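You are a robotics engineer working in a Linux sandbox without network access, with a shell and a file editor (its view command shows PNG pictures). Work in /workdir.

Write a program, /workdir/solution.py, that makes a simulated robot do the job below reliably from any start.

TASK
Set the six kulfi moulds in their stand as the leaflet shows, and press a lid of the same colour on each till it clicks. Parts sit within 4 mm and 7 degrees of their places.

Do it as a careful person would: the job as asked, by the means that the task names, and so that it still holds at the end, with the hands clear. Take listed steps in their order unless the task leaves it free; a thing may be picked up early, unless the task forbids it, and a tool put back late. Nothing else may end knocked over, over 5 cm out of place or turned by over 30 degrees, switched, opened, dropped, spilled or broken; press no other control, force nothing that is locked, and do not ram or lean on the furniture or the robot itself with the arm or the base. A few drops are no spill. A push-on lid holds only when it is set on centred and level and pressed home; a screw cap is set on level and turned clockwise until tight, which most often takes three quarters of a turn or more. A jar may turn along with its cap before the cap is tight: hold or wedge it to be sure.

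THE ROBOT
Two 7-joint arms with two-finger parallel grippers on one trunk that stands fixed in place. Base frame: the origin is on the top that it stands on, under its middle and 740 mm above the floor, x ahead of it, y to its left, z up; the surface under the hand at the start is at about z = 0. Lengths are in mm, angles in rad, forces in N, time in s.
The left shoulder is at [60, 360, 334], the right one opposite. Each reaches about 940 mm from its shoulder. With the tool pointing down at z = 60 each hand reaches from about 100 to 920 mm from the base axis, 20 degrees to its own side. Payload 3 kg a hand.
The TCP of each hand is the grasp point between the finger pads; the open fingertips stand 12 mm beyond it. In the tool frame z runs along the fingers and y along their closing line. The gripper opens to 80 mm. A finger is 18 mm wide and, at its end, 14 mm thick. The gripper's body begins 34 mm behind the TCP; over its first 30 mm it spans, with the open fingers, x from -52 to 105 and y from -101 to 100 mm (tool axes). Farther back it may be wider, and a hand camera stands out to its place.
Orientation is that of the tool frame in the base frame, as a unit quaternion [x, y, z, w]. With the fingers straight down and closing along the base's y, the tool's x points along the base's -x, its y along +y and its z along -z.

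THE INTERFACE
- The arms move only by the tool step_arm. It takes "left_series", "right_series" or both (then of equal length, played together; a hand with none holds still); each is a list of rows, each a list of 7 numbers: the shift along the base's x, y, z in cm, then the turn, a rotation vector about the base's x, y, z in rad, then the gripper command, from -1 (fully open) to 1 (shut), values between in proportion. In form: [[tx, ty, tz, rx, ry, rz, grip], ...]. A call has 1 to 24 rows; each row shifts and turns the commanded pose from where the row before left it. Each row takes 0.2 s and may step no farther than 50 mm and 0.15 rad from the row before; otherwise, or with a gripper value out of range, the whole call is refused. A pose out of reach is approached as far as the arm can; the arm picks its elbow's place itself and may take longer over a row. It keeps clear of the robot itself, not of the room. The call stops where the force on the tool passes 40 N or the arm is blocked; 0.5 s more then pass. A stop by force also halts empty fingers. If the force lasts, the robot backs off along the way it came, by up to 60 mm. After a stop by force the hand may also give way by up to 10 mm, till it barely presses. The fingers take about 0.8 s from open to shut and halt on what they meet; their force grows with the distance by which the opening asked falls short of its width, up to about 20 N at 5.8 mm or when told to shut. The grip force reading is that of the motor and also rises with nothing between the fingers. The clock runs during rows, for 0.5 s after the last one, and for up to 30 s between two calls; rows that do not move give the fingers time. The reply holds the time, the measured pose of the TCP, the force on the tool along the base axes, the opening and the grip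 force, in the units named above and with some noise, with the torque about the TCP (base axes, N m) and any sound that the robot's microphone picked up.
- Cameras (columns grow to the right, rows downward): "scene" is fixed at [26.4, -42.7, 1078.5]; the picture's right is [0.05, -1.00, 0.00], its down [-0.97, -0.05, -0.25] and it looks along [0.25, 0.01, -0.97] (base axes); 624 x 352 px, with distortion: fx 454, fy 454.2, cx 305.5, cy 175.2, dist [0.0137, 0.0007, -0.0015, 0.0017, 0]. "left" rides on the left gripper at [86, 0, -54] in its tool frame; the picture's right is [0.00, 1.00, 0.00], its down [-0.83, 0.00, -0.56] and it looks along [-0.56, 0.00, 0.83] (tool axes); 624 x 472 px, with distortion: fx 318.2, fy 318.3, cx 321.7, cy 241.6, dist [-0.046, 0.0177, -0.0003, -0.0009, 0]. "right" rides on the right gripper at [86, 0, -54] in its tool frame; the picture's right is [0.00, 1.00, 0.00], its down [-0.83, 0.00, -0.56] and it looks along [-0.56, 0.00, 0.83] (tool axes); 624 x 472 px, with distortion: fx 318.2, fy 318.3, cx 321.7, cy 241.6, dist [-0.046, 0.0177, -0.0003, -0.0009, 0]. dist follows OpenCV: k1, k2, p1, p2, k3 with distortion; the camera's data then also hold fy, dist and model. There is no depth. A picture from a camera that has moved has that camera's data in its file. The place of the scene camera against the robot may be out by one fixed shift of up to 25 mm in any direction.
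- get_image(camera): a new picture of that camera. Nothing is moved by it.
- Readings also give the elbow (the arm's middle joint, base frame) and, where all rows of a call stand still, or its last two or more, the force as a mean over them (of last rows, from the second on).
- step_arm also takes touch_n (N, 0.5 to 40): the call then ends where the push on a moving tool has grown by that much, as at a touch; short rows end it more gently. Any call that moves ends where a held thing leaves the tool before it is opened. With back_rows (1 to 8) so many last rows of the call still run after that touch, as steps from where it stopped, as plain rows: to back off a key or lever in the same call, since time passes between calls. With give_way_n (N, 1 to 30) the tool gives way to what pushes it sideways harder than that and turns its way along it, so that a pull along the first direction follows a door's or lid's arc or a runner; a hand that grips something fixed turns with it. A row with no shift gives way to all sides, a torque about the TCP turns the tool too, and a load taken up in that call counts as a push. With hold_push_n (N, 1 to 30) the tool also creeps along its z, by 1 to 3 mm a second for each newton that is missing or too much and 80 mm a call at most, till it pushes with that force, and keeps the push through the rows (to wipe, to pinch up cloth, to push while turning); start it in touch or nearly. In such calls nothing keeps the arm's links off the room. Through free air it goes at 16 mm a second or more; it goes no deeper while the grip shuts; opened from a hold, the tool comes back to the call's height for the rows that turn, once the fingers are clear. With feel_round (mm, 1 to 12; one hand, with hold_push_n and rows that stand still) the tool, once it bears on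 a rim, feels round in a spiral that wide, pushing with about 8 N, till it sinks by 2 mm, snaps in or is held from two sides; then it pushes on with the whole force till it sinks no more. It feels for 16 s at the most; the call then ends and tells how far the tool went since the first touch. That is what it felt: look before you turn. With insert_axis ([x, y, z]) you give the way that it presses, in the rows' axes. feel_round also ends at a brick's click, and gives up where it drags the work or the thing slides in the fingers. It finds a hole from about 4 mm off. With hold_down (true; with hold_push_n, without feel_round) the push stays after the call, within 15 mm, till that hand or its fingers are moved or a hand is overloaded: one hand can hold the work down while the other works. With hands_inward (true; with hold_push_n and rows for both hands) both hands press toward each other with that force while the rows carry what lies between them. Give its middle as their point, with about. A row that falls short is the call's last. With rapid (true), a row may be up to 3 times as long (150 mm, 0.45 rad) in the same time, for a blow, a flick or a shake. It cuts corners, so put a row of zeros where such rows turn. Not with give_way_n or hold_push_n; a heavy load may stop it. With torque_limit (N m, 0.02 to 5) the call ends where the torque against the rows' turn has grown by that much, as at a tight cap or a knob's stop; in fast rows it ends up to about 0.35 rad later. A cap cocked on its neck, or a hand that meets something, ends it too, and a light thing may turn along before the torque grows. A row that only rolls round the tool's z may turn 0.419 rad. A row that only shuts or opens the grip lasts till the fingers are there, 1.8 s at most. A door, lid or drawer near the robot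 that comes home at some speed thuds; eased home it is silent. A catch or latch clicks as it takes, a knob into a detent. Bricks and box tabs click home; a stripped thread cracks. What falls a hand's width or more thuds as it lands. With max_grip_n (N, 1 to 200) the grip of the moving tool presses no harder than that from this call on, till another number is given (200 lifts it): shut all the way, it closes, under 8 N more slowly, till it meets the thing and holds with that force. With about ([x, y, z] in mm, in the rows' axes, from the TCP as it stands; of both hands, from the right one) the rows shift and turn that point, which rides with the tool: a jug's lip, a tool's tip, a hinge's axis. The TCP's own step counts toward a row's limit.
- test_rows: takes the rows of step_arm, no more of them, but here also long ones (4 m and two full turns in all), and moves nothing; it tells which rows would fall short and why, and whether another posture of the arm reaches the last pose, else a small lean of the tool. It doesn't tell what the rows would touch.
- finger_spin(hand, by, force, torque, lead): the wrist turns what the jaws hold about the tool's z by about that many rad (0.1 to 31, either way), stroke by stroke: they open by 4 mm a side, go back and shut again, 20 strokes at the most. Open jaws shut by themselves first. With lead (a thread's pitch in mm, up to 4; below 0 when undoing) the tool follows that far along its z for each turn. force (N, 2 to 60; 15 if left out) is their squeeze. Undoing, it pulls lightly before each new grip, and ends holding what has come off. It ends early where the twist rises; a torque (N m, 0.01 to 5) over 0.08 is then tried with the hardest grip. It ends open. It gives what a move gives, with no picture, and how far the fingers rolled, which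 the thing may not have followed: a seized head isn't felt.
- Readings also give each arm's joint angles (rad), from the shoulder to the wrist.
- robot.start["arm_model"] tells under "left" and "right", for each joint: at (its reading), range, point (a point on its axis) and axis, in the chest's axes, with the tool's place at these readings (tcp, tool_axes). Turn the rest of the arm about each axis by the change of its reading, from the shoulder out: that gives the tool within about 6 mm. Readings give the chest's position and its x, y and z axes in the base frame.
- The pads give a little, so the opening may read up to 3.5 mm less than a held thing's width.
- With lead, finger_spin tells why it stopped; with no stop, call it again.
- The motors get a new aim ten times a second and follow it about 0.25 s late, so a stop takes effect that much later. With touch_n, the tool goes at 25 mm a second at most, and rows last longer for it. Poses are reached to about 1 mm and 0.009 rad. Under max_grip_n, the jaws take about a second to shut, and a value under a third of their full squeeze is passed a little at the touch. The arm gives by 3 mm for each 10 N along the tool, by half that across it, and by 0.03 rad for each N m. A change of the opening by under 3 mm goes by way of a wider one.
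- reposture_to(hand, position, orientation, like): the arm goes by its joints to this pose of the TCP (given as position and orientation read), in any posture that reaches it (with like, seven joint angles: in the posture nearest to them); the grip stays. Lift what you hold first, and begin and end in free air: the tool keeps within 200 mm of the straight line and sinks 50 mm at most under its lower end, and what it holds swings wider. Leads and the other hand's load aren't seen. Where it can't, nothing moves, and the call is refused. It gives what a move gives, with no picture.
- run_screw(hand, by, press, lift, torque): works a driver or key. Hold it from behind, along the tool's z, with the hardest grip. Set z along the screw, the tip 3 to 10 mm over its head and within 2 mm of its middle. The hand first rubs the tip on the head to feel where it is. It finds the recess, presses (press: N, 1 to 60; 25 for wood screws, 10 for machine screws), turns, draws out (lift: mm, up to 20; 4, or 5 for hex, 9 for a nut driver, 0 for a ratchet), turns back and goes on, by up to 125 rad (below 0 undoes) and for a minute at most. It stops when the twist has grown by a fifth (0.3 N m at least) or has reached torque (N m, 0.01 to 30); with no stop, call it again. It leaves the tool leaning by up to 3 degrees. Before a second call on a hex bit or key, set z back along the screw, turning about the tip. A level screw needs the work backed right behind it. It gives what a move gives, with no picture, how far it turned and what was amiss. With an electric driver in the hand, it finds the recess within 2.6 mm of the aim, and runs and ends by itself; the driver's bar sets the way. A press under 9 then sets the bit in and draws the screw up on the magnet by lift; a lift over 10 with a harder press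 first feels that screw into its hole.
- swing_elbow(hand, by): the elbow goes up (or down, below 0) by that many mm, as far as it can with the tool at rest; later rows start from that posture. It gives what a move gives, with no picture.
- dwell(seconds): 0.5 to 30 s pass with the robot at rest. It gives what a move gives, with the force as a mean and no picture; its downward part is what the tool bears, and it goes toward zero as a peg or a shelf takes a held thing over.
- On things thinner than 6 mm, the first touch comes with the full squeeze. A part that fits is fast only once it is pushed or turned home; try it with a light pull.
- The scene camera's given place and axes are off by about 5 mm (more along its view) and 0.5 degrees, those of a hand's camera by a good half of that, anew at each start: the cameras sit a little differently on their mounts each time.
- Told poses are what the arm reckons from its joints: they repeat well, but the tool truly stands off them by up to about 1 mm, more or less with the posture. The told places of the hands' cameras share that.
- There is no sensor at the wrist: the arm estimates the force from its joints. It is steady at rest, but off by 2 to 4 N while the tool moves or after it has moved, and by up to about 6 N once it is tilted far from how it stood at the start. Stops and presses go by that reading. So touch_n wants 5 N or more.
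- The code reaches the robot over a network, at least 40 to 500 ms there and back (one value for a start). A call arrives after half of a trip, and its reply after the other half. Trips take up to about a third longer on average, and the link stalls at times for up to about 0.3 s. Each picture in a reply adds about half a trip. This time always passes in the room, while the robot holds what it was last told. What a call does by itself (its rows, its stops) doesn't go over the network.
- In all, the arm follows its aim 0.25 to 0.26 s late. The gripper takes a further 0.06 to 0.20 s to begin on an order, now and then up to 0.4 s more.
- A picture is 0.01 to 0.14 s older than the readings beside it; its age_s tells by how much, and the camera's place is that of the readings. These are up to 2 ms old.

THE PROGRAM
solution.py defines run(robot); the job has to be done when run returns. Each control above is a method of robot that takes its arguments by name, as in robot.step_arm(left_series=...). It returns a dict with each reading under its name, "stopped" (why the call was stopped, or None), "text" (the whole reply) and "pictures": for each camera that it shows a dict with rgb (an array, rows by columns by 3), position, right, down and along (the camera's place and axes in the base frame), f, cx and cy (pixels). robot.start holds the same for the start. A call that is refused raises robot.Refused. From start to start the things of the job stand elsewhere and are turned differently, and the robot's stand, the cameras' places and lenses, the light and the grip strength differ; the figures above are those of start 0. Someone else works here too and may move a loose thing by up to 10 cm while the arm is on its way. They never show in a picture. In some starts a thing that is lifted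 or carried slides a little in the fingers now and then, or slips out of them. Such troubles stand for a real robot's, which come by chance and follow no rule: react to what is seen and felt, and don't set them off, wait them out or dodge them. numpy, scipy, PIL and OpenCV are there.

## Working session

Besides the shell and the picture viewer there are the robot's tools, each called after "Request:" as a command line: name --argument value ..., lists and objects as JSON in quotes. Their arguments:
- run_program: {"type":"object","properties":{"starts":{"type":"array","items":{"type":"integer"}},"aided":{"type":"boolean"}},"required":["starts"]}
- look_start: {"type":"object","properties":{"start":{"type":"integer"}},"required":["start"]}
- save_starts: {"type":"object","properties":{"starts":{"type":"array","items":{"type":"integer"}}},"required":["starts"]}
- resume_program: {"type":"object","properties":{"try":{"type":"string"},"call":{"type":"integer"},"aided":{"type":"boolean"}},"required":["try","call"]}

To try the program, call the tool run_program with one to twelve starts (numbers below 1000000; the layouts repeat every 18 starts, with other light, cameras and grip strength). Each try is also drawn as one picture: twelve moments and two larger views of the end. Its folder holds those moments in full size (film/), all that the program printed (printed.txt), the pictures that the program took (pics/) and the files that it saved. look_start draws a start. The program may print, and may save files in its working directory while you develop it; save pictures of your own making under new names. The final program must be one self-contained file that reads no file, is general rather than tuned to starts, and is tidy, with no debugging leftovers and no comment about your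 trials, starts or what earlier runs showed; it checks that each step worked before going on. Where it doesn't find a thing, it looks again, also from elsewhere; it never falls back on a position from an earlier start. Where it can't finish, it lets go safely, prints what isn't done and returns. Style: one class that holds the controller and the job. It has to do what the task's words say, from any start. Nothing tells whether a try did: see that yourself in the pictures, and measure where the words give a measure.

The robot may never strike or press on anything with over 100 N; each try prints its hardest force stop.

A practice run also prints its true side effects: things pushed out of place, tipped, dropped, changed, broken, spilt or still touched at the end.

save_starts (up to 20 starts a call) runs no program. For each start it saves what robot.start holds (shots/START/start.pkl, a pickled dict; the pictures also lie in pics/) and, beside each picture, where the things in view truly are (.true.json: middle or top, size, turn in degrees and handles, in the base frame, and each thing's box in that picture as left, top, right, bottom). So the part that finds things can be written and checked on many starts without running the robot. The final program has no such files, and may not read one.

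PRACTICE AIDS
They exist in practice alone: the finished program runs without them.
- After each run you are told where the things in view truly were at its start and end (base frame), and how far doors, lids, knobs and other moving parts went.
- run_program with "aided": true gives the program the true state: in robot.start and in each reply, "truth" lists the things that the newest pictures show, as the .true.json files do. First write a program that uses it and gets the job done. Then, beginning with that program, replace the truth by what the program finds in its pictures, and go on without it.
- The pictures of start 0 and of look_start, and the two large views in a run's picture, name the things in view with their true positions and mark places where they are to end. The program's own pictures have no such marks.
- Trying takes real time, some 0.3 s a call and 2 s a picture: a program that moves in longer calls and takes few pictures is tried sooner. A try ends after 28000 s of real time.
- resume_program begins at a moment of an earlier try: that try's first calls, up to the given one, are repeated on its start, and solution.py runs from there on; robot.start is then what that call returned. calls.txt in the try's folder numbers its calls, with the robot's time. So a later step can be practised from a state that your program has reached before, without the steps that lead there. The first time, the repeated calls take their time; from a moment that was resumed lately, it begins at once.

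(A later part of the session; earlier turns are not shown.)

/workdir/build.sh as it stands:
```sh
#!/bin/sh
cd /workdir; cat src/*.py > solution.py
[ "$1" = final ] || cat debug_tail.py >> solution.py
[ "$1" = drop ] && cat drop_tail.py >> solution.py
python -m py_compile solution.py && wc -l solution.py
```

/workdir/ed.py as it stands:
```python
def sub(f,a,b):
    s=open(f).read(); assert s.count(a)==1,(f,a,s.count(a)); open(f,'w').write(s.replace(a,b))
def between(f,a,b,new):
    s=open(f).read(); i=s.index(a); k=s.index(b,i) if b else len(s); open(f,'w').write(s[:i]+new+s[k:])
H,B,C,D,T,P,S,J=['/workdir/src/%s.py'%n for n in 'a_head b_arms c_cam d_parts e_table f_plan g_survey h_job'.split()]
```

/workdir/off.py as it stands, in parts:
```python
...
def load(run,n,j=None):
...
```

```bash
cd /workdir && for s in 70 75 76; do echo "== $s"; grep -v fit_any_way runs/024_start$s/log.txt | grep -B7 -A1 "^.\{9\}draw_back" | tail -n +3 | cut -c1-210 | head -24; done
```

```text
== 70
[   2.3] draw_back
[   3.2] send left 1 {} [529.8 310.8 360.4   0.    0.    0. ] F [-0.4, -1.1, -1.0] gap 79.9  
--
[ 112.3] send left 6 {'touch_n': 9} [406.3  420.6   70.4    0.17  -0.     0.  ] F [-1.0, -1.2, -0.9] gap 64.0  
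[ 112.3] look 20 left
[ 112.3]     fetchsight mould green [406.86 420.71  43.71  -0.    -0.  ] [406.83 420.71  82.71] sup 0.65 score 0.65 seen 1.00
[ 112.3]     fetchsight mould green [406.64 420.67  43.78  -0.     0.  ] [406.67 420.7   82.78] sup 0.67 score 0.67 seen 1.00
[ 112.3]     sight mould green [406.76 420.7   82.74]  sup 0.66 score 0.66 seen 1.00
[ 114.7] send left 1 {} [406.3  420.7   70.6    0.18  -0.     0.  ] F [-1.0, -1.6, -0.8] gap 43.2  
[ 117.0] send left 5 {} [406.3  420.3  164.6    0.18   0.    -0.  ] F [-0.6, -2.8, -2.3] gap 0.0  stopped in row 5 (left hand): the held thing left the tool; the commanded pose is now the measured one
[ 117.0] draw_back
[ 118.6] send left 1 {} [406.3  420.3  164.5    0.18   0.    -0.  ] F [-0.3, -2.6, -1.7] gap 59.7  
--
[ 283.2]     sight_seated mould yellow [326.37  22.04  86.77]  sup 0.88 score 0.88 seen 1.00
[ 283.2] ==== step (4, 'mould')
[ 291.6] send left 27 {} [393.6  361.5  164.6    1.31   0.3    0.17] F [-1.5, -3.2, -0.3] gap 63.7  
[ 291.6] look 44 left
[ 291.6]     fetchsight mould green [391.56 355.76  21.35   0.     0.03] [382.15 318.08  24.89] sup 0.81 score 0.81 seen 1.00
[ 291.6]     fetchsight mould green [391.56 355.77  21.31   0.     0.  ] [382.14 318.08  24.85] sup 0.81 score 0.81 seen 1.00
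[ 298.7] send left 9 {'touch_n': 9} [394.   360.8   25.9    1.3    0.3    0.17] F [0.8, -2.3, 0.9] gap 64.0  stopped in row 9 (left hand): the force on the tool changed by as much as was asked; the commanded po
[ 298.7] draw_back
[ 299.9] send left 1 {} [394.4  360.9   26.8    1.3    0.3    0.17] F [0.4, -2.5, 2.0] gap 73.9  
--
[ 642.9] send right 2 {} [204.1   97.4  104.3    0.22   0.35  -0.  ] F [-1.3, -1.4, 0.3] gap 49.2  
== 75
[   2.2] draw_back
[   3.0] send left 1 {} [603.8  91.6 360.2   0.    0.    0. ] F [-1.2, 1.0, -0.7] gap 80.0  
--
[ 145.6] ==== step (3, 'mould')
[ 155.5] send left 31 {} [232.7  237.   165.    -3.67  -0.7    0.  ] F [1.2, -2.6, -0.3] gap 63.6  
[ 155.5] look 27 left
[ 155.5]     fetchsight mould yellow [231.15 237.11  39.64  -0.    -0.  ] [231.09 237.27  78.64] sup 0.85 score 0.85 seen 0.84
[ 155.5]     fetchsight mould yellow [231.15 237.11  39.64  -0.     0.  ] [231.09 237.27  78.64] sup 0.86 score 0.86 seen 0.84
[ 155.5]     sight mould yellow [230.94 237.32  78.53]  sup 0.84 score 0.84 seen 0.84
[ 159.7] send left 6 {'touch_n': 9} [231.1  237.3   93.    -3.67  -0.7    0.  ] F [0.4, -1.0, 1.9] gap 63.6  stopped in row 5 (left hand): the force on the tool changed by as much as was asked; the commanded po
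[ 159.7] draw_back
[ 160.7] send left 1 {} [231.1  237.3   93.1   -3.67  -0.7    0.  ] F [0.2, -0.5, 2.6] gap 73.6  
--
[ 456.7] send right 2 {} [333.8  -21.8  102.7    0.72  -0.01  -0.  ] F [1.0, -2.2, 2.2] gap 50.2  
[ 457.6] send right 2 {} [334.8  -21.5  101.9    0.71   0.     0.  ] F [0.4, -2.5, 1.5] gap 50.2  
[ 460.2] send right 11 {'touch_n': 14} [335.4  -21.4   88.5    0.71   0.     0.  ] F [-0.2, -4.6, 5.1] gap 50.2 snap stopped in row 10 (right hand): the force on the tool changed by as much as was asked; the co
[ 461.7] send right 1 {} [335.4  -21.4   88.5    0.71   0.     0.  ] F [0.5, -3.2, 0.7] gap 61.2  
[ 463.1] send right 4 {} [334.9  -21.6  153.4    0.71  -0.     0.01] F [1.3, -0.8, -1.1] gap 61.2  
[ 463.1] look 77 right
[ 463.1]     sight_seated lid pink [334.97 -21.54  90.92]  sup 0.90 score 0.90 seen 1.00
[ 463.1] draw_back
[ 464.3] send left 1 {} [390.  419.4 349.9   0.    0.6   0. ] F [2.6, -0.8, 1.0] gap 64.0  
== 76
[   3.0] draw_back
[   3.8] send left 1 {} [546.6 232.5 360.    0.    0.    0. ] F [0.6, -0.2, -0.8] gap 79.9  
--
[  71.0] send right 21 {} [ 389.3 -420.8  349.6    0.     0.6    0. ] F [-1.2, -1.3, -3.0] gap 79.9  
[  74.8] send left 15 {} [214.6  132.4  164.3   -1.75   0.35   0.  ] F [0.2, 1.0, -0.4] gap 64.1  
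[  74.8] look 15 left
[  74.8]     fetchsight mould pink [212.32 134.69  40.21   0.01   0.  ] [212.5  134.26  79.21] sup 0.84 score 0.84 seen 1.00
[  74.8]     fetchsight mould pink [212.49 134.26  40.08  -0.01  -0.01] [212.47 134.29  79.08] sup 0.94 score 0.94 seen 1.00
[  74.8]     sight mould pink [212.47 134.22  78.94]  sup 0.93 score 0.93 seen 1.00
[  79.1] send left 6 {'touch_n': 9} [213.1  133.4   92.3   -1.74   0.35  -0.  ] F [1.2, 1.3, 3.6] gap 63.8  stopped in row 4 (left hand): the force on the tool changed by as much as was asked; the commanded pos
[  79.1] draw_back
[  80.6] send left 1 {} [213.   133.4   92.3   -1.74   0.35  -0.01] F [0.5, 1.1, 0.4] gap 73.9  
--
[ 226.5] send left 12 {'touch_n': 7} [ 359.5  -176.     73.     -3.16    0.8     0.  ] F [-0.6, 2.3, 2.3] gap 43.7  stopped in row 12 (left hand): the force on the tool changed by as much as was asked; the comm
[ 228.1] send left 1 {} [ 359.5  -176.     73.     -3.16    0.8     0.  ] F [-0.2, 2.1, 1.3] gap 54.7  
[ 229.8] send left 5 {} [ 359.3  -175.6   153.     -3.16    0.8     0.  ] F [0.1, 2.0, 0.5] gap 54.7  
[ 229.8] look 39 left
[ 229.8]     sight_seated mould yellow [ 358.68 -175.23   84.35]  sup 0.95 score 0.95 seen 1.00
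[ 229.8] ==== step (4, 'mould')
[ 241.6] send left 43 {} [430.8  331.2  165.2    1.29  -0.37   0.  ] F [0.1, 0.5, 0.1] gap 63.6  
[ 241.6] draw_back
[ 242.7] send left 1 {} [430.8  331.2  165.3    1.29  -0.37   0.  ] F [0.0, 0.1, 0.2] gap 73.7  
--
[ 585.5] send left 2 {} [353.3  -33.5  102.8   -0.75   0.    -0.  ] F [0.6, 0.6, 0.2] gap 50.2  
```

```bash
cd /workdir && for s in 75 76; do echo "== $s"; grep " survey " runs/024_start$s/log.txt | python -c "
import sys,re
for l in sys.stdin: print(l[:9],re.findall(r\"'mould', '(\w+)', (\[[^]]*\])\",l))"; done; grep -n "send left 43" -B3 -A6 runs/024_start76/log.txt | cut -c1-400; python - <<'EOF'
import pickle,numpy as np
for n in (39,40):
    d=pickle.load(open(f'runs/024_start76/view{n:03d}.pkl','rb')); print(d['reading']['left_joint angles'])
EOF
grep -n "241\.\|229\.8" runs/024_start76/calls.txt | cut -c1-300
```

```text
== 75
[  53.9]  [('pink', '[322, 131, 82]'), ('pink', '[383, 249, 82]'), ('green', '[400, 155, 82]'), ('green', '[503, 336, 78]'), ('yellow', '[213, 105, 78]'), ('yellow', '[231, 238, 78]')]
[ 194.1]  [('pink', '[383, 250, 82]'), ('green', '[502, 336, 78]'), ('yellow', '[212, 187, 78]')]
== 76
[  56.0]  [('yellow', '[318, 175, 82]'), ('green', '[408, 189, 82]'), ('green', '[434, 363, 78]'), ('pink', '[493, 285, 78]'), ('pink', '[214, 132, 78]'), ('yellow', '[227, 288, 78]')]
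[ 106.2]  [('yellow', '[318, 175, 82]'), ('green', '[407, 188, 82]'), ('pink', '[144, 128, 78]'), ('green', '[434, 363, 78]'), ('pink', '[492, 287, 78]'), ('yellow', '[227, 287, 78]')]
[ 287.0]  [('pink', '[493, 286, 78]'), ('green', '[435, 363, 78]')]
172-[ 229.8] look 39 left
173-[ 229.8]     sight_seated mould yellow [ 358.68 -175.23   84.35]  sup 0.95 score 0.95 seen 1.00
174-[ 229.8] ==== step (4, 'mould')
175:[ 241.6] send left 43 {} [430.8  331.2  165.2    1.29  -0.37   0.  ] F [0.1, 0.5, 0.1] gap 63.6  
176-[ 241.6] draw_back
177-[ 242.7] send left 1 {} [430.8  331.2  165.3    1.29  -0.37   0.  ] F [0.0, 0.1, 0.2] gap 73.7  
178-[ 243.7] send left 2 {} [430.6  331.   175.7    1.29  -0.37   0.  ] F [0.8, 1.0, 0.4] gap 73.7  
179-[ 244.6] send right 1 {} [ 389.6 -419.7  350.2    0.     0.6   -0. ] F [-1.4, 1.4, -0.9] gap 79.9  
180-[ 249.1] send left 17 {} [400.3 141.3 350.   -0.    0.6   0. ] F [2.6, -0.3, -0.5] gap 73.7  
181-[ 249.1] swing left False [400.3 141.3 350.   -0.    0.6   0. ] [-1.531, 0.25, 2.047, 2.126, 0.094, 1.642, 0.569] [134.9, 398.0, 649.9] 
[-1.052, -0.66, 2.169, 2.155, -0.651, 0.384, -1.272]
[0.072, -0.154, 0.089, 2.161, 0.047, 1.377, 0.143]
134:134 229.8 s step_arm
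138:138 241.6 s step_arm
```

```bash
cd /workdir && python - <<'EOF'
from ed import *
s=open(C).read(); open(C,'w').write(s.rstrip('\n')+'\n')
EOF
./build.sh final && python - <<'EOF'
import ast,re
s=open('solution.py').read(); t=ast.parse(s)
names=[n.id for n in ast.walk(t) if isinstance(n,ast.Name) and isinstance(n.ctx,ast.Load)]+[n.attr for n in ast.walk(t) if isinstance(n,ast.Attribute)]
for n in t.body:
    if isinstance(n,ast.Assign):
        for x in ast.walk(n.targets[0]):
            if isinstance(x,ast.Name) and x.id not in names: print('unused const',x.id)
    if isinstance(n,(ast.Import,ast.ImportFrom)):
        for a in n.names:
            if (a.asname or a.name) not in names: print('unused import',a.name)
for f in ast.walk(t):
    if isinstance(f,ast.FunctionDef):
        if f.name not in names and not f.name.startswith('__'): print('unused def',f.name)
        loads={n.id for n in ast.walk(f) if isinstance(n,ast.Name) and isinstance(n.ctx,ast.Load)}
        for n in ast.walk(f):
            if isinstance(n,ast.Name) and isinstance(n.ctx,ast.Store) and n.id not in loads and n.id!='_': print('unused local',f.name,n.id)
        for a in f.args.args:
            if a.arg not in loads: print('unused arg',f.name,a.arg)
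print(re.findall(r'\n\n\n.*',s)); print([w for w in ('open(','pickle','truth','debug','trial') if w in s]); print(max(map(len,s.split('\n'))))
EOF
grep -n "#" solution.py | grep -v -- "-----" | cut -c1-170
```

```text
1425 solution.py
unused arg tray_edges eye
unused arg leaflet_edges eye
unused arg viewpoint self
unused arg free_spots self
['\n\n\nclass KulfiJob:', '\n\n\ndef run(robot):']
[]
120
24:# The set. A part's origin is the middle of its top, and its z runs up its axis.
25:COLOURS = {"yellow": (33, 62, 0.36), "green": (70, 165, 0.14), "pink": (305, 357, 0.16)}  # hues, least saturation
28:MOUTH, FILLING = (20.6, 0.0), (20.5, -2.9)  # inside a mould
32:ATTITUDES = {"mould": ((0.0, 1), (0.4, 8), (0.9, 16), (1.49, 24)),  # tilts, and in how many directions
38:# What else is on the table.
41:DISCS = [(0.0, y, z) for z in (86.5, 42.0) for y in (-171.7, -127.0, -82.3)]  # the leaflet's picture of HOLES
43:SPACE = np.moveaxis(np.mgrid[100:820:10.0, -760:760:10.0, 0:140:15.0], 0, -1)  # where other things may stand
45:# The robot.
52:POSTURE = [0.0, -0.27, 0.0, 2.28, 0.0, 1.73, 0.0]  # the joints of a parked arm
53:MEETING = (400.0, 0.0, 320.0)  # where one hand passes a part to the other
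56:PITCHES = (0.0, 0.2, -0.2, 0.35, -0.45, 0.5, 0.65, -0.7, 0.8, 1.0, 1.15)  # of the tool against a part's axis
57:CROSS_PITCHES = (1.3, 1.5, 1.75, -1.0, -1.25, -1.5, -1.75)  # these only serve to move a part that lies on its side
58:RESTS = {"mould": (0.0, 0.2, 1.49), "lid": (0.0, 0.25, 0.5, 0.8, 1.1)}  # tilts at which a part may be let go
59:VIEWPOINTS = [(480, 330, 0.25), (450, 60, 0.15), (400, 140, 0.6), (390, 420, 0.6)]  # x, y to the side, pitch
63:MISSES, TRIES = 2, 7  # with one hold on a part, and at one step
546:        glancing = abs(eye[2]) < 0.68 * np.linalg.norm(eye)  # gloss then hides the colour of the top
784:                y0, y1 = sorted((sign * min(gap / 2, 25), sign * (gap / 2 + out)))  # with the way that they shut
1058:        view = Record(**{**vars(view), "clear": np.ones_like(view.clear)})  # its rim shows against the fingers
1068:            if load.misses > MISSES:  # it is only on its way to be put down
1089:            if kind == "lid":  # first a little beyond, where the camera sees the rim past the lid
1099:        leeway = 7.0 if self.lying(part) else 14.0  # by which the fingers may stay higher, to miss a tray's rim
```

Request:
run_program --starts '[80,81,82,83,84,85,86,87,88,89,90,91]'

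```text
start 80: the program ran to its end; ended at 472 s after 298 calls; force stops 0; side effects: none; picture: runs/025_start80/film.png
truly, at the start (base frame, mm): kulfi stand middle [387.0, -7.0, 23.0], turned -84.0 degrees; yellow kulfi mould middle [384.0, 303.0, 43.0], turned 65.0 degrees; green kulfi mould middle [215.0, 133.0, 39.0], turned -41.0 degrees; pink kulfi mould middle [210.0, 15.0, 39.0], turned 105.0 degrees; pink kulfi mould middle [223.0, 390.0, 39.0], turned -109.0 degrees; green kulfi mould middle [358.0, 198.0, 43.0], turned -157.0 degrees; yellow kulfi mould middle [502.0, 399.0, 39.0], turned -43.0 degrees; yellow mould lid middle [519.0, -464.0, 8.0], turned -118.0 degrees; green mould lid middle [362.0, -342.0, 12.0], turned -147.0 degrees; pink mould lid middle [234.0, -253.0, 8.0], turned 166.0 degrees; pink mould lid middle [235.0, -352.0, 8.0], turned 58.0 degrees; green mould lid middle [281.0, -431.0, 8.0], turned 175.0 degrees; yellow mould lid middle [541.0, -318.0, 8.0], turned -127.0 degrees; kulfi leaflet middle [644.0, 44.0, 133.0], turned -87.0 degrees; stone mortar middle [700.0, -440.0, 45.0], turned -90.0 degrees; small black tray middle [360.0, 275.0, 7.0], turned -90.0 degrees
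truly, at the end (base frame, mm): kulfi stand middle [387.0, -7.0, 23.0], turned -84.0 degrees; yellow kulfi mould middle [414.0, 70.0, 46.0], turned -5.0 degrees; green kulfi mould middle [351.0, -10.0, 46.0], turned -144.0 degrees; pink kulfi mould middle [430.0, -73.0, 46.0], turned 105.0 degrees; pink kulfi mould middle [343.0, 62.0, 46.0], turned 95.0 degrees; green kulfi mould middle [422.0, -2.0, 46.0], turned 179.0 degrees; yellow kulfi mould middle [358.0, -81.0, 46.0], turned -48.0 degrees; yellow mould lid middle [358.0, -81.0, 82.0], turned -56.0 degrees; green mould lid middle [422.0, -2.0, 82.0], turned -141.0 degrees; pink mould lid middle [430.0, -73.0, 82.0], turned 116.0 degrees; pink mould lid middle [343.0, 62.0, 82.0], turned -163.0 degrees; green mould lid middle [351.0, -10.0, 82.0], turned -85.0 degrees; yellow mould lid middle [414.0, 70.0, 82.0], turned -77.0 degrees; teal t-shirt middle [369.0, -568.0, 32.0], its own corners (two of the hem, then the upper outer ends) [[365.0, -489.0, 1.0], [373.0, -561.0, 1.0], [271.0, -617.0, 1.0], [446.0, -513.0, 1.0]], the middle of its top edge [347.0, -652.0, 5.0], 20% lying open; red checked cloth middle [302.0, 570.0, 24.0], its own corners [[383.0, 573.0, 1.0], [331.0, 473.0, 1.0], [215.0, 457.0, 18.0], [347.0, 616.0, 1.0]], 21% lying open; yellow dishcloth middle [490.0, 556.0, 18.0], its own corners [[447.0, 566.0, 6.0], [490.0, 481.0, 1.0], [544.0, 589.0, 6.0], [499.0, 669.0, 2.0]], 25% lying open
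At the mould of the front right hole: the yellow mould isn't where it was.
All six moulds are in the stand with their lids on.

start 81: the program ran to its end; ended at 591 s after 315 calls; force stops 1, the hardest at 42 N; side effects: none; picture: runs/025_start81/film.png
truly, at the start (base frame, mm): kulfi stand middle [257.0, 108.0, 23.0], turned -80.0 degrees; yellow kulfi mould middle [486.0, 24.0, 39.0], turned -66.0 degrees; green kulfi mould middle [225.0, 474.0, 39.0], turned -35.0 degrees; pink kulfi mould middle [416.0, 179.0, 39.0], turned -7.0 degrees; pink kulfi mould middle [434.0, 410.0, 43.0], turned 93.0 degrees; green kulfi mould middle [363.0, 391.0, 43.0], turned 31.0 degrees; yellow kulfi mould middle [348.0, 486.0, 43.0], turned 93.0 degrees; yellow mould lid middle [549.0, -354.0, 8.0], turned 77.0 degrees; green mould lid middle [217.0, -189.0, 8.0], turned -76.0 degrees; pink mould lid middle [567.0, -239.0, 8.0], turned 125.0 degrees; pink mould lid middle [413.0, -84.0, 12.0], turned -55.0 degrees; green mould lid middle [237.0, -102.0, 8.0], turned -11.0 degrees; yellow mould lid middle [215.0, -325.0, 8.0], turned 10.0 degrees; small grey tray middle [360.0, -175.0, 7.0], turned -90.0 degrees; kulfi leaflet middle [641.0, 103.0, 133.0], turned -93.0 degrees; stone mortar middle [700.0, -340.0, 45.0], turned -90.0 degrees
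truly, at the end (base frame, mm): kulfi stand middle [257.0, 108.0, 23.0], turned -80.0 degrees; yellow kulfi mould middle [280.0, 185.0, 46.0], turned 31.0 degrees; green kulfi mould middle [221.0, 103.0, 46.0], turned -127.0 degrees; pink kulfi mould middle [306.0, 44.0, 46.0], turned -91.0 degrees; pink kulfi mould middle [208.0, 173.0, 46.0], turned 51.0 degrees; green kulfi mould middle [291.0, 114.0, 46.0], turned -64.0 degrees; yellow kulfi mould middle [234.0, 31.0, 46.0], turned 1.0 degrees; yellow mould lid middle [234.0, 31.0, 82.0], turned 143.0 degrees; green mould lid middle [221.0, 103.0, 82.0], turned 35.0 degrees; pink mould lid middle [208.0, 173.0, 82.0], turned 30.0 degrees; pink mould lid middle [306.0, 44.0, 82.0], turned 13.0 degrees; green mould lid middle [291.0, 114.0, 82.0], turned 64.0 degrees; yellow mould lid middle [280.0, 185.0, 82.0], turned -21.0 degrees; teal t-shirt middle [370.0, -468.0, 32.0], its own corners (two of the hem, then the upper outer ends) [[365.0, -389.0, 1.0], [373.0, -461.0, 1.0], [271.0, -517.0, 1.0], [446.0, -413.0, 1.0]], the middle of its top edge [347.0, -552.0, 5.0], 20% lying open; small black tray middle [393.0, 409.0, 7.0], turned -87.0 degrees; lid middle [690.0, -490.0, 126.0], turned -90.0 degrees
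At the mould of the back right hole: the pink mould isn't where it was.
All six moulds are in the stand with their lids on.

start 82: the program ran to its end; ended at 495 s after 288 calls; force stops 0; side effects: none; picture: runs/025_start82/film.png
truly, at the start (base frame, mm): kulfi stand middle [254.0, -127.0, 23.0], turned 161.0 degrees; yellow kulfi mould middle [319.0, 175.0, 43.0], turned 90.0 degrees; green kulfi mould middle [400.0, 106.0, 43.0], turned -148.0 degrees; pink kulfi mould middle [501.0, 169.0, 39.0], turned -175.0 degrees; pink kulfi mould middle [222.0, 243.0, 39.0], turned 68.0 degrees; green kulfi mould middle [226.0, 125.0, 39.0], turned 18.0 degrees; yellow kulfi mould middle [319.0, 254.0, 43.0], turned 90.0 degrees; yellow mould lid middle [438.0, -143.0, 8.0], turned -95.0 degrees; green mould lid middle [477.0, -259.0, 8.0], turned 89.0 degrees; pink mould lid middle [357.0, -427.0, 12.0], turned -40.0 degrees; pink mould lid middle [579.0, -435.0, 8.0], turned -155.0 degrees; green mould lid middle [222.0, -285.0, 8.0], turned -46.0 degrees; yellow mould lid middle [317.0, -290.0, 12.0], turned 104.0 degrees; kulfi leaflet middle [638.0, -118.0, 133.0], turned -83.0 degrees; stone mortar middle [700.0, -540.0, 45.0], turned -90.0 degrees; small grey tray middle [360.0, -375.0, 7.0], turned -90.0 degrees
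truly, at the end (base frame, mm): kulfi stand middle [254.0, -127.0, 23.0], turned 161.0 degrees; yellow kulfi mould middle [197.0, -69.0, 46.0], turned -2.0 degrees; green kulfi mould middle [242.0, -160.0, 46.0], turned 161.0 degrees; pink kulfi mould middle [175.0, -137.0, 46.0], turned 138.0 degrees; pink kulfi mould middle [333.0, -116.0, 46.0], turned -40.0 degrees; green kulfi mould middle [266.0, -93.0, 46.0], turned -38.0 degrees; yellow kulfi mould middle [311.0, -184.0, 46.0], turned -16.0 degrees; yellow mould lid middle [311.0, -184.0, 82.0], turned 140.0 degrees; green mould lid middle [242.0, -160.0, 82.0], turned 105.0 degrees; pink mould lid middle [333.0, -116.0, 82.0], turned -48.0 degrees; pink mould lid middle [175.0, -137.0, 82.0], turned -19.0 degrees; green mould lid middle [266.0, -93.0, 82.0], turned 38.0 degrees; yellow mould lid middle [197.0, -69.0, 82.0], turned 168.0 degrees; red checked cloth middle [301.0, 470.0, 24.0], its own corners [[383.0, 473.0, 1.0], [331.0, 373.0, 1.0], [215.0, 357.0, 18.0], [347.0, 516.0, 1.0]], 21% lying open; yellow dishcloth middle [490.0, 456.0, 18.0], its own corners [[447.0, 466.0, 6.0], [490.0, 381.0, 1.0], [544.0, 489.0, 6.0], [499.0, 569.0, 2.0]], 25% lying open; small grey tray middle [360.0, -375.0, 7.0], turned -90.0 degrees
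All six moulds are in the stand with their lids on.

start 83: the program ran to its end; ended at 483 s after 291 calls; force stops 0; side effects: none; picture: runs/025_start83/film.png
truly, at the start (base frame, mm): kulfi stand middle [354.0, -63.0, 23.0], turned 27.0 degrees; green kulfi mould middle [501.0, 296.0, 39.0], turned -119.0 degrees; pink kulfi mould middle [319.0, 146.0, 43.0], turned 90.0 degrees; pink kulfi mould middle [401.0, 300.0, 43.0], turned 158.0 degrees; green kulfi mould middle [401.0, 146.0, 43.0], turned 90.0 degrees; yellow kulfi mould middle [382.0, 215.0, 43.0], turned -136.0 degrees; yellow mould lid middle [353.0, -328.0, 12.0], turned 1.0 degrees; green mould lid middle [318.0, -243.0, 12.0], turned 90.0 degrees; pink mould lid middle [494.0, -326.0, 8.0], turned 146.0 degrees; pink mould lid middle [403.0, -243.0, 12.0], turned 90.0 degrees; green mould lid middle [217.0, -340.0, 8.0], turned -154.0 degrees; yellow mould lid middle [354.0, -480.0, 8.0], turned -99.0 degrees; kulfi leaflet middle [641.0, -6.0, 133.0], turned -84.0 degrees; lid middle [690.0, -640.0, 126.0], turned -90.0 degrees; stone mortar middle [700.0, -490.0, 45.0], turned -90.0 degrees; teal t-shirt middle [370.0, -618.0, 32.0], its own corners (two of the hem, then the upper outer ends) [[365.0, -539.0, 1.0], [373.0, -611.0, 1.0], [271.0, -667.0, 1.0], [447.0, -563.0, 1.0]], the middle of its top edge [347.0, -702.0, 5.0], 20% lying open
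truly, at the end (base frame, mm): kulfi stand middle [354.0, -63.0, 23.0], turned 27.0 degrees; yellow kulfi mould middle [274.0, -62.0, 46.0], turned -122.0 degrees; green kulfi mould middle [337.0, -31.0, 46.0], turned -124.0 degrees; pink kulfi mould middle [306.0, -127.0, 46.0], turned 7.0 degrees; pink kulfi mould middle [403.0, 1.0, 46.0], turned 152.0 degrees; green kulfi mould middle [370.0, -97.0, 46.0], turned 155.0 degrees; yellow kulfi mould middle [434.0, -63.0, 46.0], turned -65.0 degrees; yellow mould lid middle [434.0, -63.0, 82.0], turned 59.0 degrees; green mould lid middle [370.0, -97.0, 82.0], turned -169.0 degrees; pink mould lid middle [403.0, 1.0, 82.0], turned -138.0 degrees; pink mould lid middle [306.0, -127.0, 82.0], turned -166.0 degrees; green mould lid middle [337.0, -31.0, 82.0], turned -89.0 degrees; yellow mould lid middle [274.0, -62.0, 82.0], turned -25.0 degrees; yellow dishcloth middle [490.0, 506.0, 18.0], its own corners [[447.0, 516.0, 6.0], [490.0, 431.0, 1.0], [544.0, 539.0, 6.0], [499.0, 619.0, 2.0]], 25% lying open; small grey tray middle [360.0, -325.0, 7.0], turned -90.0 degrees; teal t-shirt middle [370.0, -618.0, 32.0], its own corners (two of the hem, then the upper outer ends) [[365.0, -539.0, 1.0], [373.0, -611.0, 1.0], [271.0, -667.0, 1.0], [447.0, -563.0, 1.0]], the middle of its top edge [347.0, -702.0, 5.0], 20% lying open
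At the mould of the back middle hole: the left hand didn't arrive: stopped in row 5 (left hand): the force on the tool changed by as much as was asked; the commanded pose now lies on the row's line, as far along as the tool got.
All six moulds are in the stand with their lids on.

start 84: the program ran to its end; ended at 423 s after 272 calls; force stops 0; side effects: none; picture: runs/025_start84/film.png
truly, at the start (base frame, mm): kulfi stand middle [388.0, 7.0, 23.0], turned -82.0 degrees; yellow kulfi mould middle [318.0, 275.0, 43.0], turned 90.0 degrees; green kulfi mould middle [401.0, 354.0, 43.0], turned 90.0 degrees; pink kulfi mould middle [371.0, 205.0, 43.0], turned 138.0 degrees; pink kulfi mould middle [225.0, 248.0, 39.0], turned -104.0 degrees; green kulfi mould middle [220.0, 141.0, 39.0], turned -130.0 degrees; yellow kulfi mould middle [501.0, 377.0, 39.0], turned -134.0 degrees; yellow mould lid middle [242.0, -358.0, 8.0], turned -128.0 degrees; green mould lid middle [372.0, -179.0, 12.0], turned -146.0 degrees; pink mould lid middle [210.0, -255.0, 8.0], turned 47.0 degrees; pink mould lid middle [208.0, -89.0, 8.0], turned 130.0 degrees; green mould lid middle [524.0, -386.0, 8.0], turned 42.0 degrees; yellow mould lid middle [356.0, -288.0, 12.0], turned -33.0 degrees; kulfi leaflet middle [633.0, -102.0, 133.0], turned -89.0 degrees; small grey tray middle [360.0, -275.0, 7.0], turned -90.0 degrees; small black tray middle [360.0, 275.0, 7.0], turned -90.0 degrees
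truly, at the end (base frame, mm): kulfi stand middle [388.0, 7.0, 23.0], turned -82.0 degrees; yellow kulfi mould middle [414.0, 82.0, 46.0], turned -168.0 degrees; green kulfi mould middle [352.0, 2.0, 46.0], turned 60.0 degrees; pink kulfi mould middle [433.0, -60.0, 46.0], turned 130.0 degrees; pink kulfi mould middle [343.0, 72.0, 46.0], turned 90.0 degrees; green kulfi mould middle [423.0, 11.0, 46.0], turned -34.0 degrees; yellow kulfi mould middle [361.0, -69.0, 46.0], turned -99.0 degrees; yellow mould lid middle [361.0, -69.0, 82.0], turned 56.0 degrees; green mould lid middle [423.0, 11.0, 82.0], turned 90.0 degrees; pink mould lid middle [343.0, 72.0, 82.0], turned 153.0 degrees; pink mould lid middle [433.0, -60.0, 82.0], turned 148.0 degrees; green mould lid middle [352.0, 2.0, 82.0], turned 73.0 degrees; yellow mould lid middle [414.0, 82.0, 82.0], turned 9.0 degrees; teal t-shirt middle [370.0, -568.0, 32.0], its own corners (two of the hem, then the upper outer ends) [[365.0, -489.0, 1.0], [373.0, -561.0, 1.0], [271.0, -617.0, 1.0], [447.0, -513.0, 1.0]], the middle of its top edge [347.0, -652.0, 5.0], 20% lying open; red checked cloth middle [301.0, 570.0, 24.0], its own corners [[383.0, 573.0, 1.0], [331.0, 473.0, 1.0], [215.0, 457.0, 18.0], [347.0, 616.0, 1.0]], 21% lying open; yellow dishcloth middle [490.0, 556.0, 18.0], its own corners [[447.0, 566.0, 6.0], [489.0, 481.0, 1.0], [544.0, 589.0, 6.0], [499.0, 669.0, 2.0]], 25% lying open
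All six moulds are in the stand with their lids on.

start 85: the program ran to its end; ended at 427 s after 276 calls; force stops 0; side effects: none; picture: runs/025_start85/film.png
truly, at the start (base frame, mm): kulfi stand middle [358.0, -7.0, 23.0], turned -95.0 degrees; yellow kulfi mould middle [181.0, 77.0, 39.0], turned 110.0 degrees; green kulfi mould middle [401.0, 354.0, 43.0], turned 90.0 degrees; pink kulfi mould middle [316.0, 221.0, 43.0], turned -149.0 degrees; pink kulfi mould middle [401.0, 275.0, 43.0], turned 90.0 degrees; green kulfi mould middle [504.0, 326.0, 39.0], turned 28.0 degrees; yellow kulfi mould middle [214.0, 312.0, 39.0], turned -144.0 degrees; yellow mould lid middle [567.0, -428.0, 8.0], turned 104.0 degrees; green mould lid middle [214.0, -145.0, 8.0], turned 57.0 degrees; pink mould lid middle [228.0, -319.0, 8.0], turned -101.0 degrees; pink mould lid middle [413.0, -183.0, 12.0], turned 139.0 degrees; green mould lid middle [234.0, -412.0, 8.0], turned 34.0 degrees; yellow mould lid middle [366.0, -270.0, 12.0], turned 118.0 degrees; kulfi leaflet middle [660.0, -9.0, 133.0], turned -88.0 degrees; small black tray middle [360.0, 275.0, 7.0], turned -90.0 degrees; stone mortar middle [700.0, -440.0, 45.0], turned -90.0 degrees
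truly, at the end (base frame, mm): kulfi stand middle [358.0, -7.0, 23.0], turned -95.0 degrees; yellow kulfi mould middle [400.0, 62.0, 46.0], turned 179.0 degrees; green kulfi mould middle [395.0, -9.0, 46.0], turned -68.0 degrees; pink kulfi mould middle [388.0, -82.0, 46.0], turned -113.0 degrees; pink kulfi mould middle [328.0, 69.0, 46.0], turned 54.0 degrees; green kulfi mould middle [322.0, -2.0, 46.0], turned -16.0 degrees; yellow kulfi mould middle [317.0, -75.0, 46.0], turned 77.0 degrees; yellow mould lid middle [317.0, -75.0, 82.0], turned 143.0 degrees; green mould lid middle [395.0, -9.0, 82.0], turned -11.0 degrees; pink mould lid middle [328.0, 69.0, 82.0], turned 27.0 degrees; pink mould lid middle [388.0, -82.0, 82.0], turned 80.0 degrees; green mould lid middle [322.0, -2.0, 82.0], turned 143.0 degrees; yellow mould lid middle [400.0, 62.0, 82.0], turned 140.0 degrees; teal t-shirt middle [369.0, -568.0, 32.0], its own corners (two of the hem, then the upper outer ends) [[365.0, -489.0, 1.0], [373.0, -561.0, 1.0], [271.0, -617.0, 1.0], [446.0, -513.0, 1.0]], the middle of its top edge [347.0, -652.0, 5.0], 20% lying open; red checked cloth middle [302.0, 570.0, 24.0], its own corners [[383.0, 573.0, 1.0], [331.0, 473.0, 1.0], [215.0, 457.0, 18.0], [347.0, 616.0, 1.0]], 21% lying open; yellow dishcloth middle [490.0, 556.0, 18.0], its own corners [[447.0, 566.0, 6.0], [490.0, 481.0, 1.0], [544.0, 589.0, 6.0], [499.0, 669.0, 2.0]], 25% lying open
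All six moulds are in the stand with their lids on.

start 86: the program ran to its end; ended at 491 s after 295 calls; force stops 0; side effects: none; picture: runs/025_start86/film.png
truly, at the start (base frame, mm): kulfi stand middle [351.0, -82.0, 23.0], turned -2.0 degrees; yellow kulfi mould middle [499.0, 203.0, 39.0], turned 9.0 degrees; green kulfi mould middle [507.0, 286.0, 39.0], turned 161.0 degrees; pink kulfi mould middle [319.0, 96.0, 43.0], turned 90.0 degrees; pink kulfi mould middle [401.0, 175.0, 43.0], turned 90.0 degrees; green kulfi mould middle [401.0, 96.0, 43.0], turned 90.0 degrees; yellow kulfi mould middle [319.0, 254.0, 43.0], turned 90.0 degrees; yellow mould lid middle [402.0, -457.0, 12.0], turned 90.0 degrees; green mould lid middle [549.0, -485.0, 8.0], turned 66.0 degrees; pink mould lid middle [402.0, -375.0, 12.0], turned 90.0 degrees; pink mould lid middle [402.0, -293.0, 12.0], turned 90.0 degrees; green mould lid middle [230.0, -322.0, 8.0], turned -153.0 degrees; yellow mould lid middle [224.0, -232.0, 8.0], turned -60.0 degrees; kulfi leaflet middle [627.0, -54.0, 133.0], turned -87.0 degrees; small black tray middle [360.0, 175.0, 7.0], turned -90.0 degrees; small grey tray middle [360.0, -375.0, 7.0], turned -90.0 degrees
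truly, at the end (base frame, mm): kulfi stand middle [351.0, -82.0, 23.0], turned -2.0 degrees; yellow kulfi mould middle [279.0, -46.0, 46.0], turned 48.0 degrees; green kulfi mould middle [350.0, -118.0, 46.0], turned 82.0 degrees; pink kulfi mould middle [423.0, -47.0, 46.0], turned 42.0 degrees; pink kulfi mould middle [277.0, -116.0, 46.0], turned 54.0 degrees; green kulfi mould middle [352.0, -46.0, 46.0], turned 176.0 degrees; yellow kulfi mould middle [423.0, -120.0, 46.0], turned 72.0 degrees; yellow mould lid middle [423.0, -120.0, 82.0], turned -141.0 degrees; green mould lid middle [350.0, -118.0, 82.0], turned 126.0 degrees; pink mould lid middle [277.0, -116.0, 82.0], turned 138.0 degrees; pink mould lid middle [423.0, -47.0, 82.0], turned 171.0 degrees; green mould lid middle [352.0, -46.0, 82.0], turned -6.0 degrees; yellow mould lid middle [279.0, -46.0, 82.0], turned -122.0 degrees; red checked cloth middle [302.0, 470.0, 24.0], its own corners [[383.0, 473.0, 1.0], [331.0, 373.0, 1.0], [215.0, 357.0, 18.0], [347.0, 516.0, 1.0]], 21% lying open; yellow dishcloth middle [490.0, 456.0, 18.0], its own corners [[447.0, 466.0, 6.0], [490.0, 381.0, 1.0], [544.0, 489.0, 6.0], [499.0, 569.0, 2.0]], 25% lying open; small grey tray middle [360.0, -375.0, 7.0], turned -90.0 degrees
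At the mould of the front right hole: the yellow mould isn't where it was.
All six moulds are in the stand with their lids on.

start 87: the program ran to its end; ended at 439 s after 271 calls; force stops 0; side effects: none; picture: runs/025_start87/film.png
truly, at the start (base frame, mm): kulfi stand middle [373.0, -94.0, 23.0], turned -99.0 degrees; yellow kulfi mould middle [331.0, 126.0, 43.0], turned 62.0 degrees; green kulfi mould middle [215.0, 103.0, 39.0], turned 97.0 degrees; pink kulfi mould middle [181.0, -156.0, 39.0], turned 99.0 degrees; pink kulfi mould middle [501.0, 168.0, 39.0], turned 164.0 degrees; green kulfi mould middle [407.0, 98.0, 43.0], turned 92.0 degrees; yellow kulfi mould middle [409.0, 186.0, 43.0], turned -119.0 degrees; yellow mould lid middle [327.0, -341.0, 12.0], turned 155.0 degrees; green mould lid middle [416.0, -285.0, 12.0], turned -65.0 degrees; pink mould lid middle [422.0, -376.0, 12.0], turned -102.0 degrees; pink mould lid middle [305.0, -427.0, 12.0], turned 160.0 degrees; green mould lid middle [533.0, -544.0, 8.0], turned -174.0 degrees; yellow mould lid middle [589.0, -387.0, 8.0], turned -99.0 degrees; kulfi leaflet middle [612.0, -94.0, 133.0], turned -85.0 degrees; small grey tray middle [360.0, -375.0, 7.0], turned -90.0 degrees; stone mortar middle [700.0, -540.0, 45.0], turned -90.0 degrees
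truly, at the end (base frame, mm): kulfi stand middle [373.0, -94.0, 23.0], turned -99.0 degrees; yellow kulfi mould middle [419.0, -27.0, 46.0], turned -45.0 degrees; green kulfi mould middle [339.0, -89.0, 46.0], turned -72.0 degrees; pink kulfi mould middle [398.0, -172.0, 46.0], turned 118.0 degrees; pink kulfi mould middle [348.0, -17.0, 46.0], turned 151.0 degrees; green kulfi mould middle [409.0, -99.0, 46.0], turned 49.0 degrees; yellow kulfi mould middle [326.0, -160.0, 46.0], turned -91.0 degrees; yellow mould lid middle [419.0, -27.0, 82.0], turned -83.0 degrees; green mould lid middle [409.0, -99.0, 82.0], turned -118.0 degrees; pink mould lid middle [398.0, -172.0, 82.0], turned -74.0 degrees; pink mould lid middle [348.0, -17.0, 82.0], turned -80.0 degrees; green mould lid middle [339.0, -89.0, 82.0], turned -121.0 degrees; yellow mould lid middle [326.0, -160.0, 82.0], turned 126.0 degrees; red checked cloth middle [301.0, 470.0, 24.0], its own corners [[383.0, 473.0, 1.0], [331.0, 373.0, 1.0], [215.0, 357.0, 18.0], [347.0, 516.0, 1.0]], 21% lying open; yellow dishcloth middle [490.0, 456.0, 18.0], its own corners [[447.0, 466.0, 6.0], [490.0, 381.0, 1.0], [544.0, 489.0, 6.0], [499.0, 569.0, 2.0]], 25% lying open; small grey tray middle [360.0, -375.0, 7.0], turned -90.0 degrees
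All six moulds are in the stand with their lids on.

start 88: the program ran to its end; ended at 607 s after 319 calls; force stops 0; side effects: none; picture: runs/025_start88/film.png
truly, at the start (base frame, mm): kulfi stand middle [284.0, 89.0, 23.0], turned 149.0 degrees; yellow kulfi mould middle [492.0, 397.0, 39.0], turned 98.0 degrees; green kulfi mould middle [407.0, 421.0, 43.0], turned -47.0 degrees; pink kulfi mould middle [464.0, 169.0, 39.0], turned -25.0 degrees; pink kulfi mould middle [344.0, 319.0, 43.0], turned 83.0 degrees; green kulfi mould middle [222.0, 486.0, 39.0], turned -114.0 degrees; yellow kulfi mould middle [318.0, 441.0, 43.0], turned 128.0 degrees; yellow mould lid middle [372.0, -253.0, 12.0], turned 166.0 degrees; green mould lid middle [385.0, -164.0, 12.0], turned 84.0 degrees; pink mould lid middle [440.0, -331.0, 8.0], turned -5.0 degrees; pink mould lid middle [402.0, -93.0, 12.0], turned 90.0 degrees; green mould lid middle [516.0, -235.0, 8.0], turned -83.0 degrees; yellow mould lid middle [229.0, -326.0, 8.0], turned 45.0 degrees; kulfi leaflet middle [619.0, 127.0, 133.0], turned -94.0 degrees; small grey tray middle [360.0, -175.0, 7.0], turned -90.0 degrees; small black tray middle [360.0, 375.0, 7.0], turned -90.0 degrees
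truly, at the end (base frame, mm): kulfi stand middle [284.0, 89.0, 23.0], turned 149.0 degrees; yellow kulfi mould middle [327.0, 22.0, 46.0], turned -4.0 degrees; green kulfi mould middle [302.0, 121.0, 46.0], turned -91.0 degrees; pink kulfi mould middle [364.0, 83.0, 46.0], turned -58.0 degrees; pink kulfi mould middle [204.0, 95.0, 46.0], turned 22.0 degrees; green kulfi mould middle [265.0, 58.0, 46.0], turned 103.0 degrees; yellow kulfi mould middle [241.0, 158.0, 46.0], turned 20.0 degrees; yellow mould lid middle [241.0, 158.0, 82.0], turned -146.0 degrees; green mould lid middle [302.0, 121.0, 82.0], turned 137.0 degrees; pink mould lid middle [204.0, 95.0, 82.0], turned -73.0 degrees; pink mould lid middle [364.0, 83.0, 82.0], turned -15.0 degrees; green mould lid middle [265.0, 58.0, 82.0], turned 37.0 degrees; yellow mould lid middle [327.0, 22.0, 82.0], turned -40.0 degrees; teal t-shirt middle [369.0, -468.0, 32.0], its own corners (two of the hem, then the upper outer ends) [[365.0, -389.0, 1.0], [373.0, -461.0, 1.0], [271.0, -517.0, 1.0], [446.0, -413.0, 1.0]], the middle of its top edge [347.0, -552.0, 5.0], 20% lying open; small black tray middle [360.0, 375.0, 7.0], turned -90.0 degrees; lid middle [690.0, -490.0, 126.0], turned -90.0 degrees
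At the lid of the front middle hole: the right hand didn't arrive: stopped in row 6 (right hand): the held thing left the tool; the commanded pose is now the measured one.
All six moulds are in the stand with their lids on.

start 89: the program ran to its end; ended at 485 s after 258 calls; force stops 0; side effects: none; picture: runs/025_start89/film.png
truly, at the start (base frame, mm): kulfi stand middle [381.0, -29.0, 23.0], turned -89.0 degrees; yellow kulfi mould middle [387.0, 188.0, 43.0], turned 175.0 degrees; green kulfi mould middle [516.0, 317.0, 39.0], turned -160.0 degrees; pink kulfi mould middle [228.0, 34.0, 39.0], turned -116.0 degrees; pink kulfi mould middle [391.0, 310.0, 43.0], turned -115.0 degrees; green kulfi mould middle [495.0, 229.0, 39.0], turned 145.0 degrees; yellow kulfi mould middle [318.0, 304.0, 43.0], turned 90.0 degrees; yellow mould lid middle [214.0, -396.0, 8.0], turned -55.0 degrees; green mould lid middle [403.0, -240.0, 12.0], turned 45.0 degrees; pink mould lid middle [331.0, -421.0, 12.0], turned 75.0 degrees; pink mould lid middle [567.0, -346.0, 8.0], turned 147.0 degrees; green mould lid middle [220.0, -190.0, 8.0], turned 82.0 degrees; yellow mould lid middle [318.0, -262.0, 12.0], turned -89.0 degrees; kulfi leaflet middle [588.0, -74.0, 133.0], turned -85.0 degrees; small grey tray middle [360.0, -325.0, 7.0], turned -90.0 degrees; stone mortar middle [700.0, -490.0, 45.0], turned -90.0 degrees
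truly, at the end (base frame, mm): kulfi stand middle [381.0, -29.0, 23.0], turned -89.0 degrees; yellow kulfi mould middle [415.0, 44.0, 46.0], turned -96.0 degrees; green kulfi mould middle [344.0, -29.0, 46.0], turned -174.0 degrees; pink kulfi mould middle [418.0, -99.0, 46.0], turned -78.0 degrees; pink kulfi mould middle [343.0, 44.0, 46.0], turned -164.0 degrees; green kulfi mould middle [416.0, -27.0, 46.0], turned -113.0 degrees; yellow kulfi mould middle [347.0, -101.0, 46.0], turned -69.0 degrees; yellow mould lid middle [347.0, -101.0, 82.0], turned 118.0 degrees; green mould lid middle [416.0, -27.0, 82.0], turned -142.0 degrees; pink mould lid middle [343.0, 44.0, 82.0], turned 129.0 degrees; pink mould lid middle [418.0, -99.0, 82.0], turned 133.0 degrees; green mould lid middle [344.0, -29.0, 82.0], turned -169.0 degrees; yellow mould lid middle [415.0, 44.0, 82.0], turned 60.0 degrees; red checked cloth middle [301.0, 520.0, 24.0], its own corners [[383.0, 523.0, 1.0], [331.0, 423.0, 1.0], [215.0, 407.0, 18.0], [347.0, 566.0, 1.0]], 21% lying open; yellow dishcloth middle [490.0, 506.0, 18.0], its own corners [[447.0, 516.0, 6.0], [490.0, 431.0, 1.0], [544.0, 539.0, 6.0], [499.0, 619.0, 2.0]], 25% lying open; small grey tray middle [360.0, -325.0, 7.0], turned -90.0 degrees
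All six moulds are in the stand with their lids on.

start 90: the program ran to its end; ended at 544 s after 339 calls; force stops 0; side effects: none; picture: runs/025_start90/film.png
truly, at the start (base frame, mm): kulfi stand middle [319.0, 1.0, 23.0], turned 47.0 degrees; yellow kulfi mould middle [319.0, 275.0, 43.0], turned 90.0 degrees; green kulfi mould middle [342.0, 342.0, 43.0], turned 140.0 degrees; pink kulfi mould middle [319.0, 196.0, 43.0], turned 90.0 degrees; pink kulfi mould middle [401.0, 275.0, 43.0], turned 90.0 degrees; green kulfi mould middle [221.0, 291.0, 39.0], turned 15.0 degrees; yellow kulfi mould middle [502.0, 395.0, 39.0], turned 105.0 degrees; yellow mould lid middle [571.0, -349.0, 8.0], turned -152.0 degrees; green mould lid middle [534.0, -271.0, 8.0], turned -93.0 degrees; pink mould lid middle [241.0, -303.0, 8.0], turned -11.0 degrees; pink mould lid middle [364.0, -434.0, 8.0], turned 90.0 degrees; green mould lid middle [365.0, -253.0, 12.0], turned -84.0 degrees; yellow mould lid middle [211.0, -183.0, 8.0], turned -158.0 degrees; kulfi leaflet middle [615.0, -3.0, 133.0], turned -102.0 degrees; small grey tray middle [360.0, -275.0, 7.0], turned -90.0 degrees; stone mortar middle [700.0, -440.0, 45.0], turned -90.0 degrees
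truly, at the end (base frame, mm): kulfi stand middle [319.0, 1.0, 23.0], turned 47.0 degrees; yellow kulfi mould middle [394.0, 29.0, 46.0], turned -114.0 degrees; green kulfi mould middle [292.0, 27.0, 46.0], turned -136.0 degrees; pink kulfi mould middle [342.0, 79.0, 46.0], turned -46.0 degrees; pink kulfi mould middle [295.0, -75.0, 46.0], turned 20.0 degrees; green kulfi mould middle [346.0, -24.0, 46.0], turned -46.0 degrees; yellow kulfi mould middle [243.0, -26.0, 46.0], turned 91.0 degrees; yellow mould lid middle [243.0, -26.0, 82.0], turned -141.0 degrees; green mould lid middle [292.0, 27.0, 82.0], turned -174.0 degrees; pink mould lid middle [295.0, -75.0, 82.0], turned 79.0 degrees; pink mould lid middle [342.0, 79.0, 82.0], turned 177.0 degrees; green mould lid middle [346.0, -24.0, 82.0], turned -15.0 degrees; yellow mould lid middle [394.0, 29.0, 82.0], turned 151.0 degrees; teal t-shirt middle [369.0, -568.0, 32.0], its own corners (two of the hem, then the upper outer ends) [[365.0, -489.0, 1.0], [373.0, -561.0, 1.0], [271.0, -617.0, 1.0], [446.0, -513.0, 1.0]], the middle of its top edge [347.0, -652.0, 5.0], 20% lying open; red checked cloth middle [302.0, 570.0, 24.0], its own corners [[383.0, 573.0, 1.0], [331.0, 473.0, 1.0], [215.0, 457.0, 18.0], [347.0, 616.0, 1.0]], 21% lying open; yellow dishcloth middle [490.0, 556.0, 18.0], its own corners [[447.0, 566.0, 6.0], [490.0, 481.0, 1.0], [544.0, 589.0, 6.0], [499.0, 669.0, 2.0]], 25% lying open
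At the mould of the back right hole: the pink mould isn't where it was.
At the lid of the front left hole: the right hand didn't arrive: out of reach.
All six moulds are in the stand with their lids on.

start 91: the program ran to its end; ended at 441 s after 282 calls; force stops 0; side effects: none; picture: runs/025_start91/film.png
truly, at the start (base frame, mm): kulfi stand middle [389.0, 16.0, 23.0], turned -91.0 degrees; yellow kulfi mould middle [215.0, 383.0, 39.0], turned -100.0 degrees; green kulfi mould middle [370.0, 325.0, 43.0], turned 19.0 degrees; pink kulfi mould middle [211.0, 99.0, 39.0], turned 57.0 degrees; pink kulfi mould middle [216.0, 246.0, 39.0], turned 11.0 degrees; green kulfi mould middle [405.0, 219.0, 43.0], turned -54.0 degrees; yellow kulfi mould middle [501.0, 288.0, 39.0], turned 1.0 degrees; yellow mould lid middle [402.0, -357.0, 12.0], turned 90.0 degrees; green mould lid middle [225.0, -312.0, 8.0], turned -80.0 degrees; pink mould lid middle [213.0, -102.0, 8.0], turned -23.0 degrees; pink mould lid middle [575.0, -278.0, 8.0], turned 108.0 degrees; green mould lid middle [382.0, -254.0, 12.0], turned 157.0 degrees; yellow mould lid middle [222.0, -185.0, 8.0], turned 162.0 degrees; kulfi leaflet middle [583.0, 28.0, 133.0], turned -88.0 degrees; small grey tray middle [360.0, -275.0, 7.0], turned -90.0 degrees; stone mortar middle [700.0, -440.0, 45.0], turned -90.0 degrees
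truly, at the end (base frame, mm): kulfi stand middle [389.0, 16.0, 23.0], turned -91.0 degrees; yellow kulfi mould middle [351.0, -56.0, 46.0], turned 97.0 degrees; green kulfi mould middle [353.0, 16.0, 46.0], turned 169.0 degrees; pink kulfi mould middle [423.0, -57.0, 46.0], turned 109.0 degrees; pink kulfi mould middle [353.0, 89.0, 46.0], turned -62.0 degrees; green kulfi mould middle [423.0, 15.0, 46.0], turned 12.0 degrees; yellow kulfi mould middle [425.0, 89.0, 46.0], turned 15.0 degrees; yellow mould lid middle [351.0, -56.0, 82.0], turned 97.0 degrees; green mould lid middle [353.0, 16.0, 82.0], turned 40.0 degrees; pink mould lid middle [423.0, -57.0, 82.0], turned 87.0 degrees; pink mould lid middle [353.0, 89.0, 82.0], turned 64.0 degrees; green mould lid middle [423.0, 15.0, 82.0], turned -97.0 degrees; yellow mould lid middle [425.0, 89.0, 82.0], turned -97.0 degrees; teal t-shirt middle [369.0, -568.0, 32.0], its own corners (two of the hem, then the upper outer ends) [[365.0, -489.0, 1.0], [373.0, -561.0, 1.0], [271.0, -617.0, 1.0], [446.0, -513.0, 1.0]], the middle of its top edge [347.0, -652.0, 5.0], 20% lying open; red checked cloth middle [302.0, 570.0, 24.0], its own corners [[383.0, 573.0, 1.0], [331.0, 473.0, 1.0], [215.0, 457.0, 18.0], [347.0, 616.0, 1.0]], 21% lying open; yellow dishcloth middle [490.0, 556.0, 18.0], its own corners [[447.0, 566.0, 6.0], [490.0, 481.0, 1.0], [544.0, 589.0, 6.0], [499.0, 669.0, 2.0]], 25% lying open
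All six moulds are in the stand with their lids on.
```

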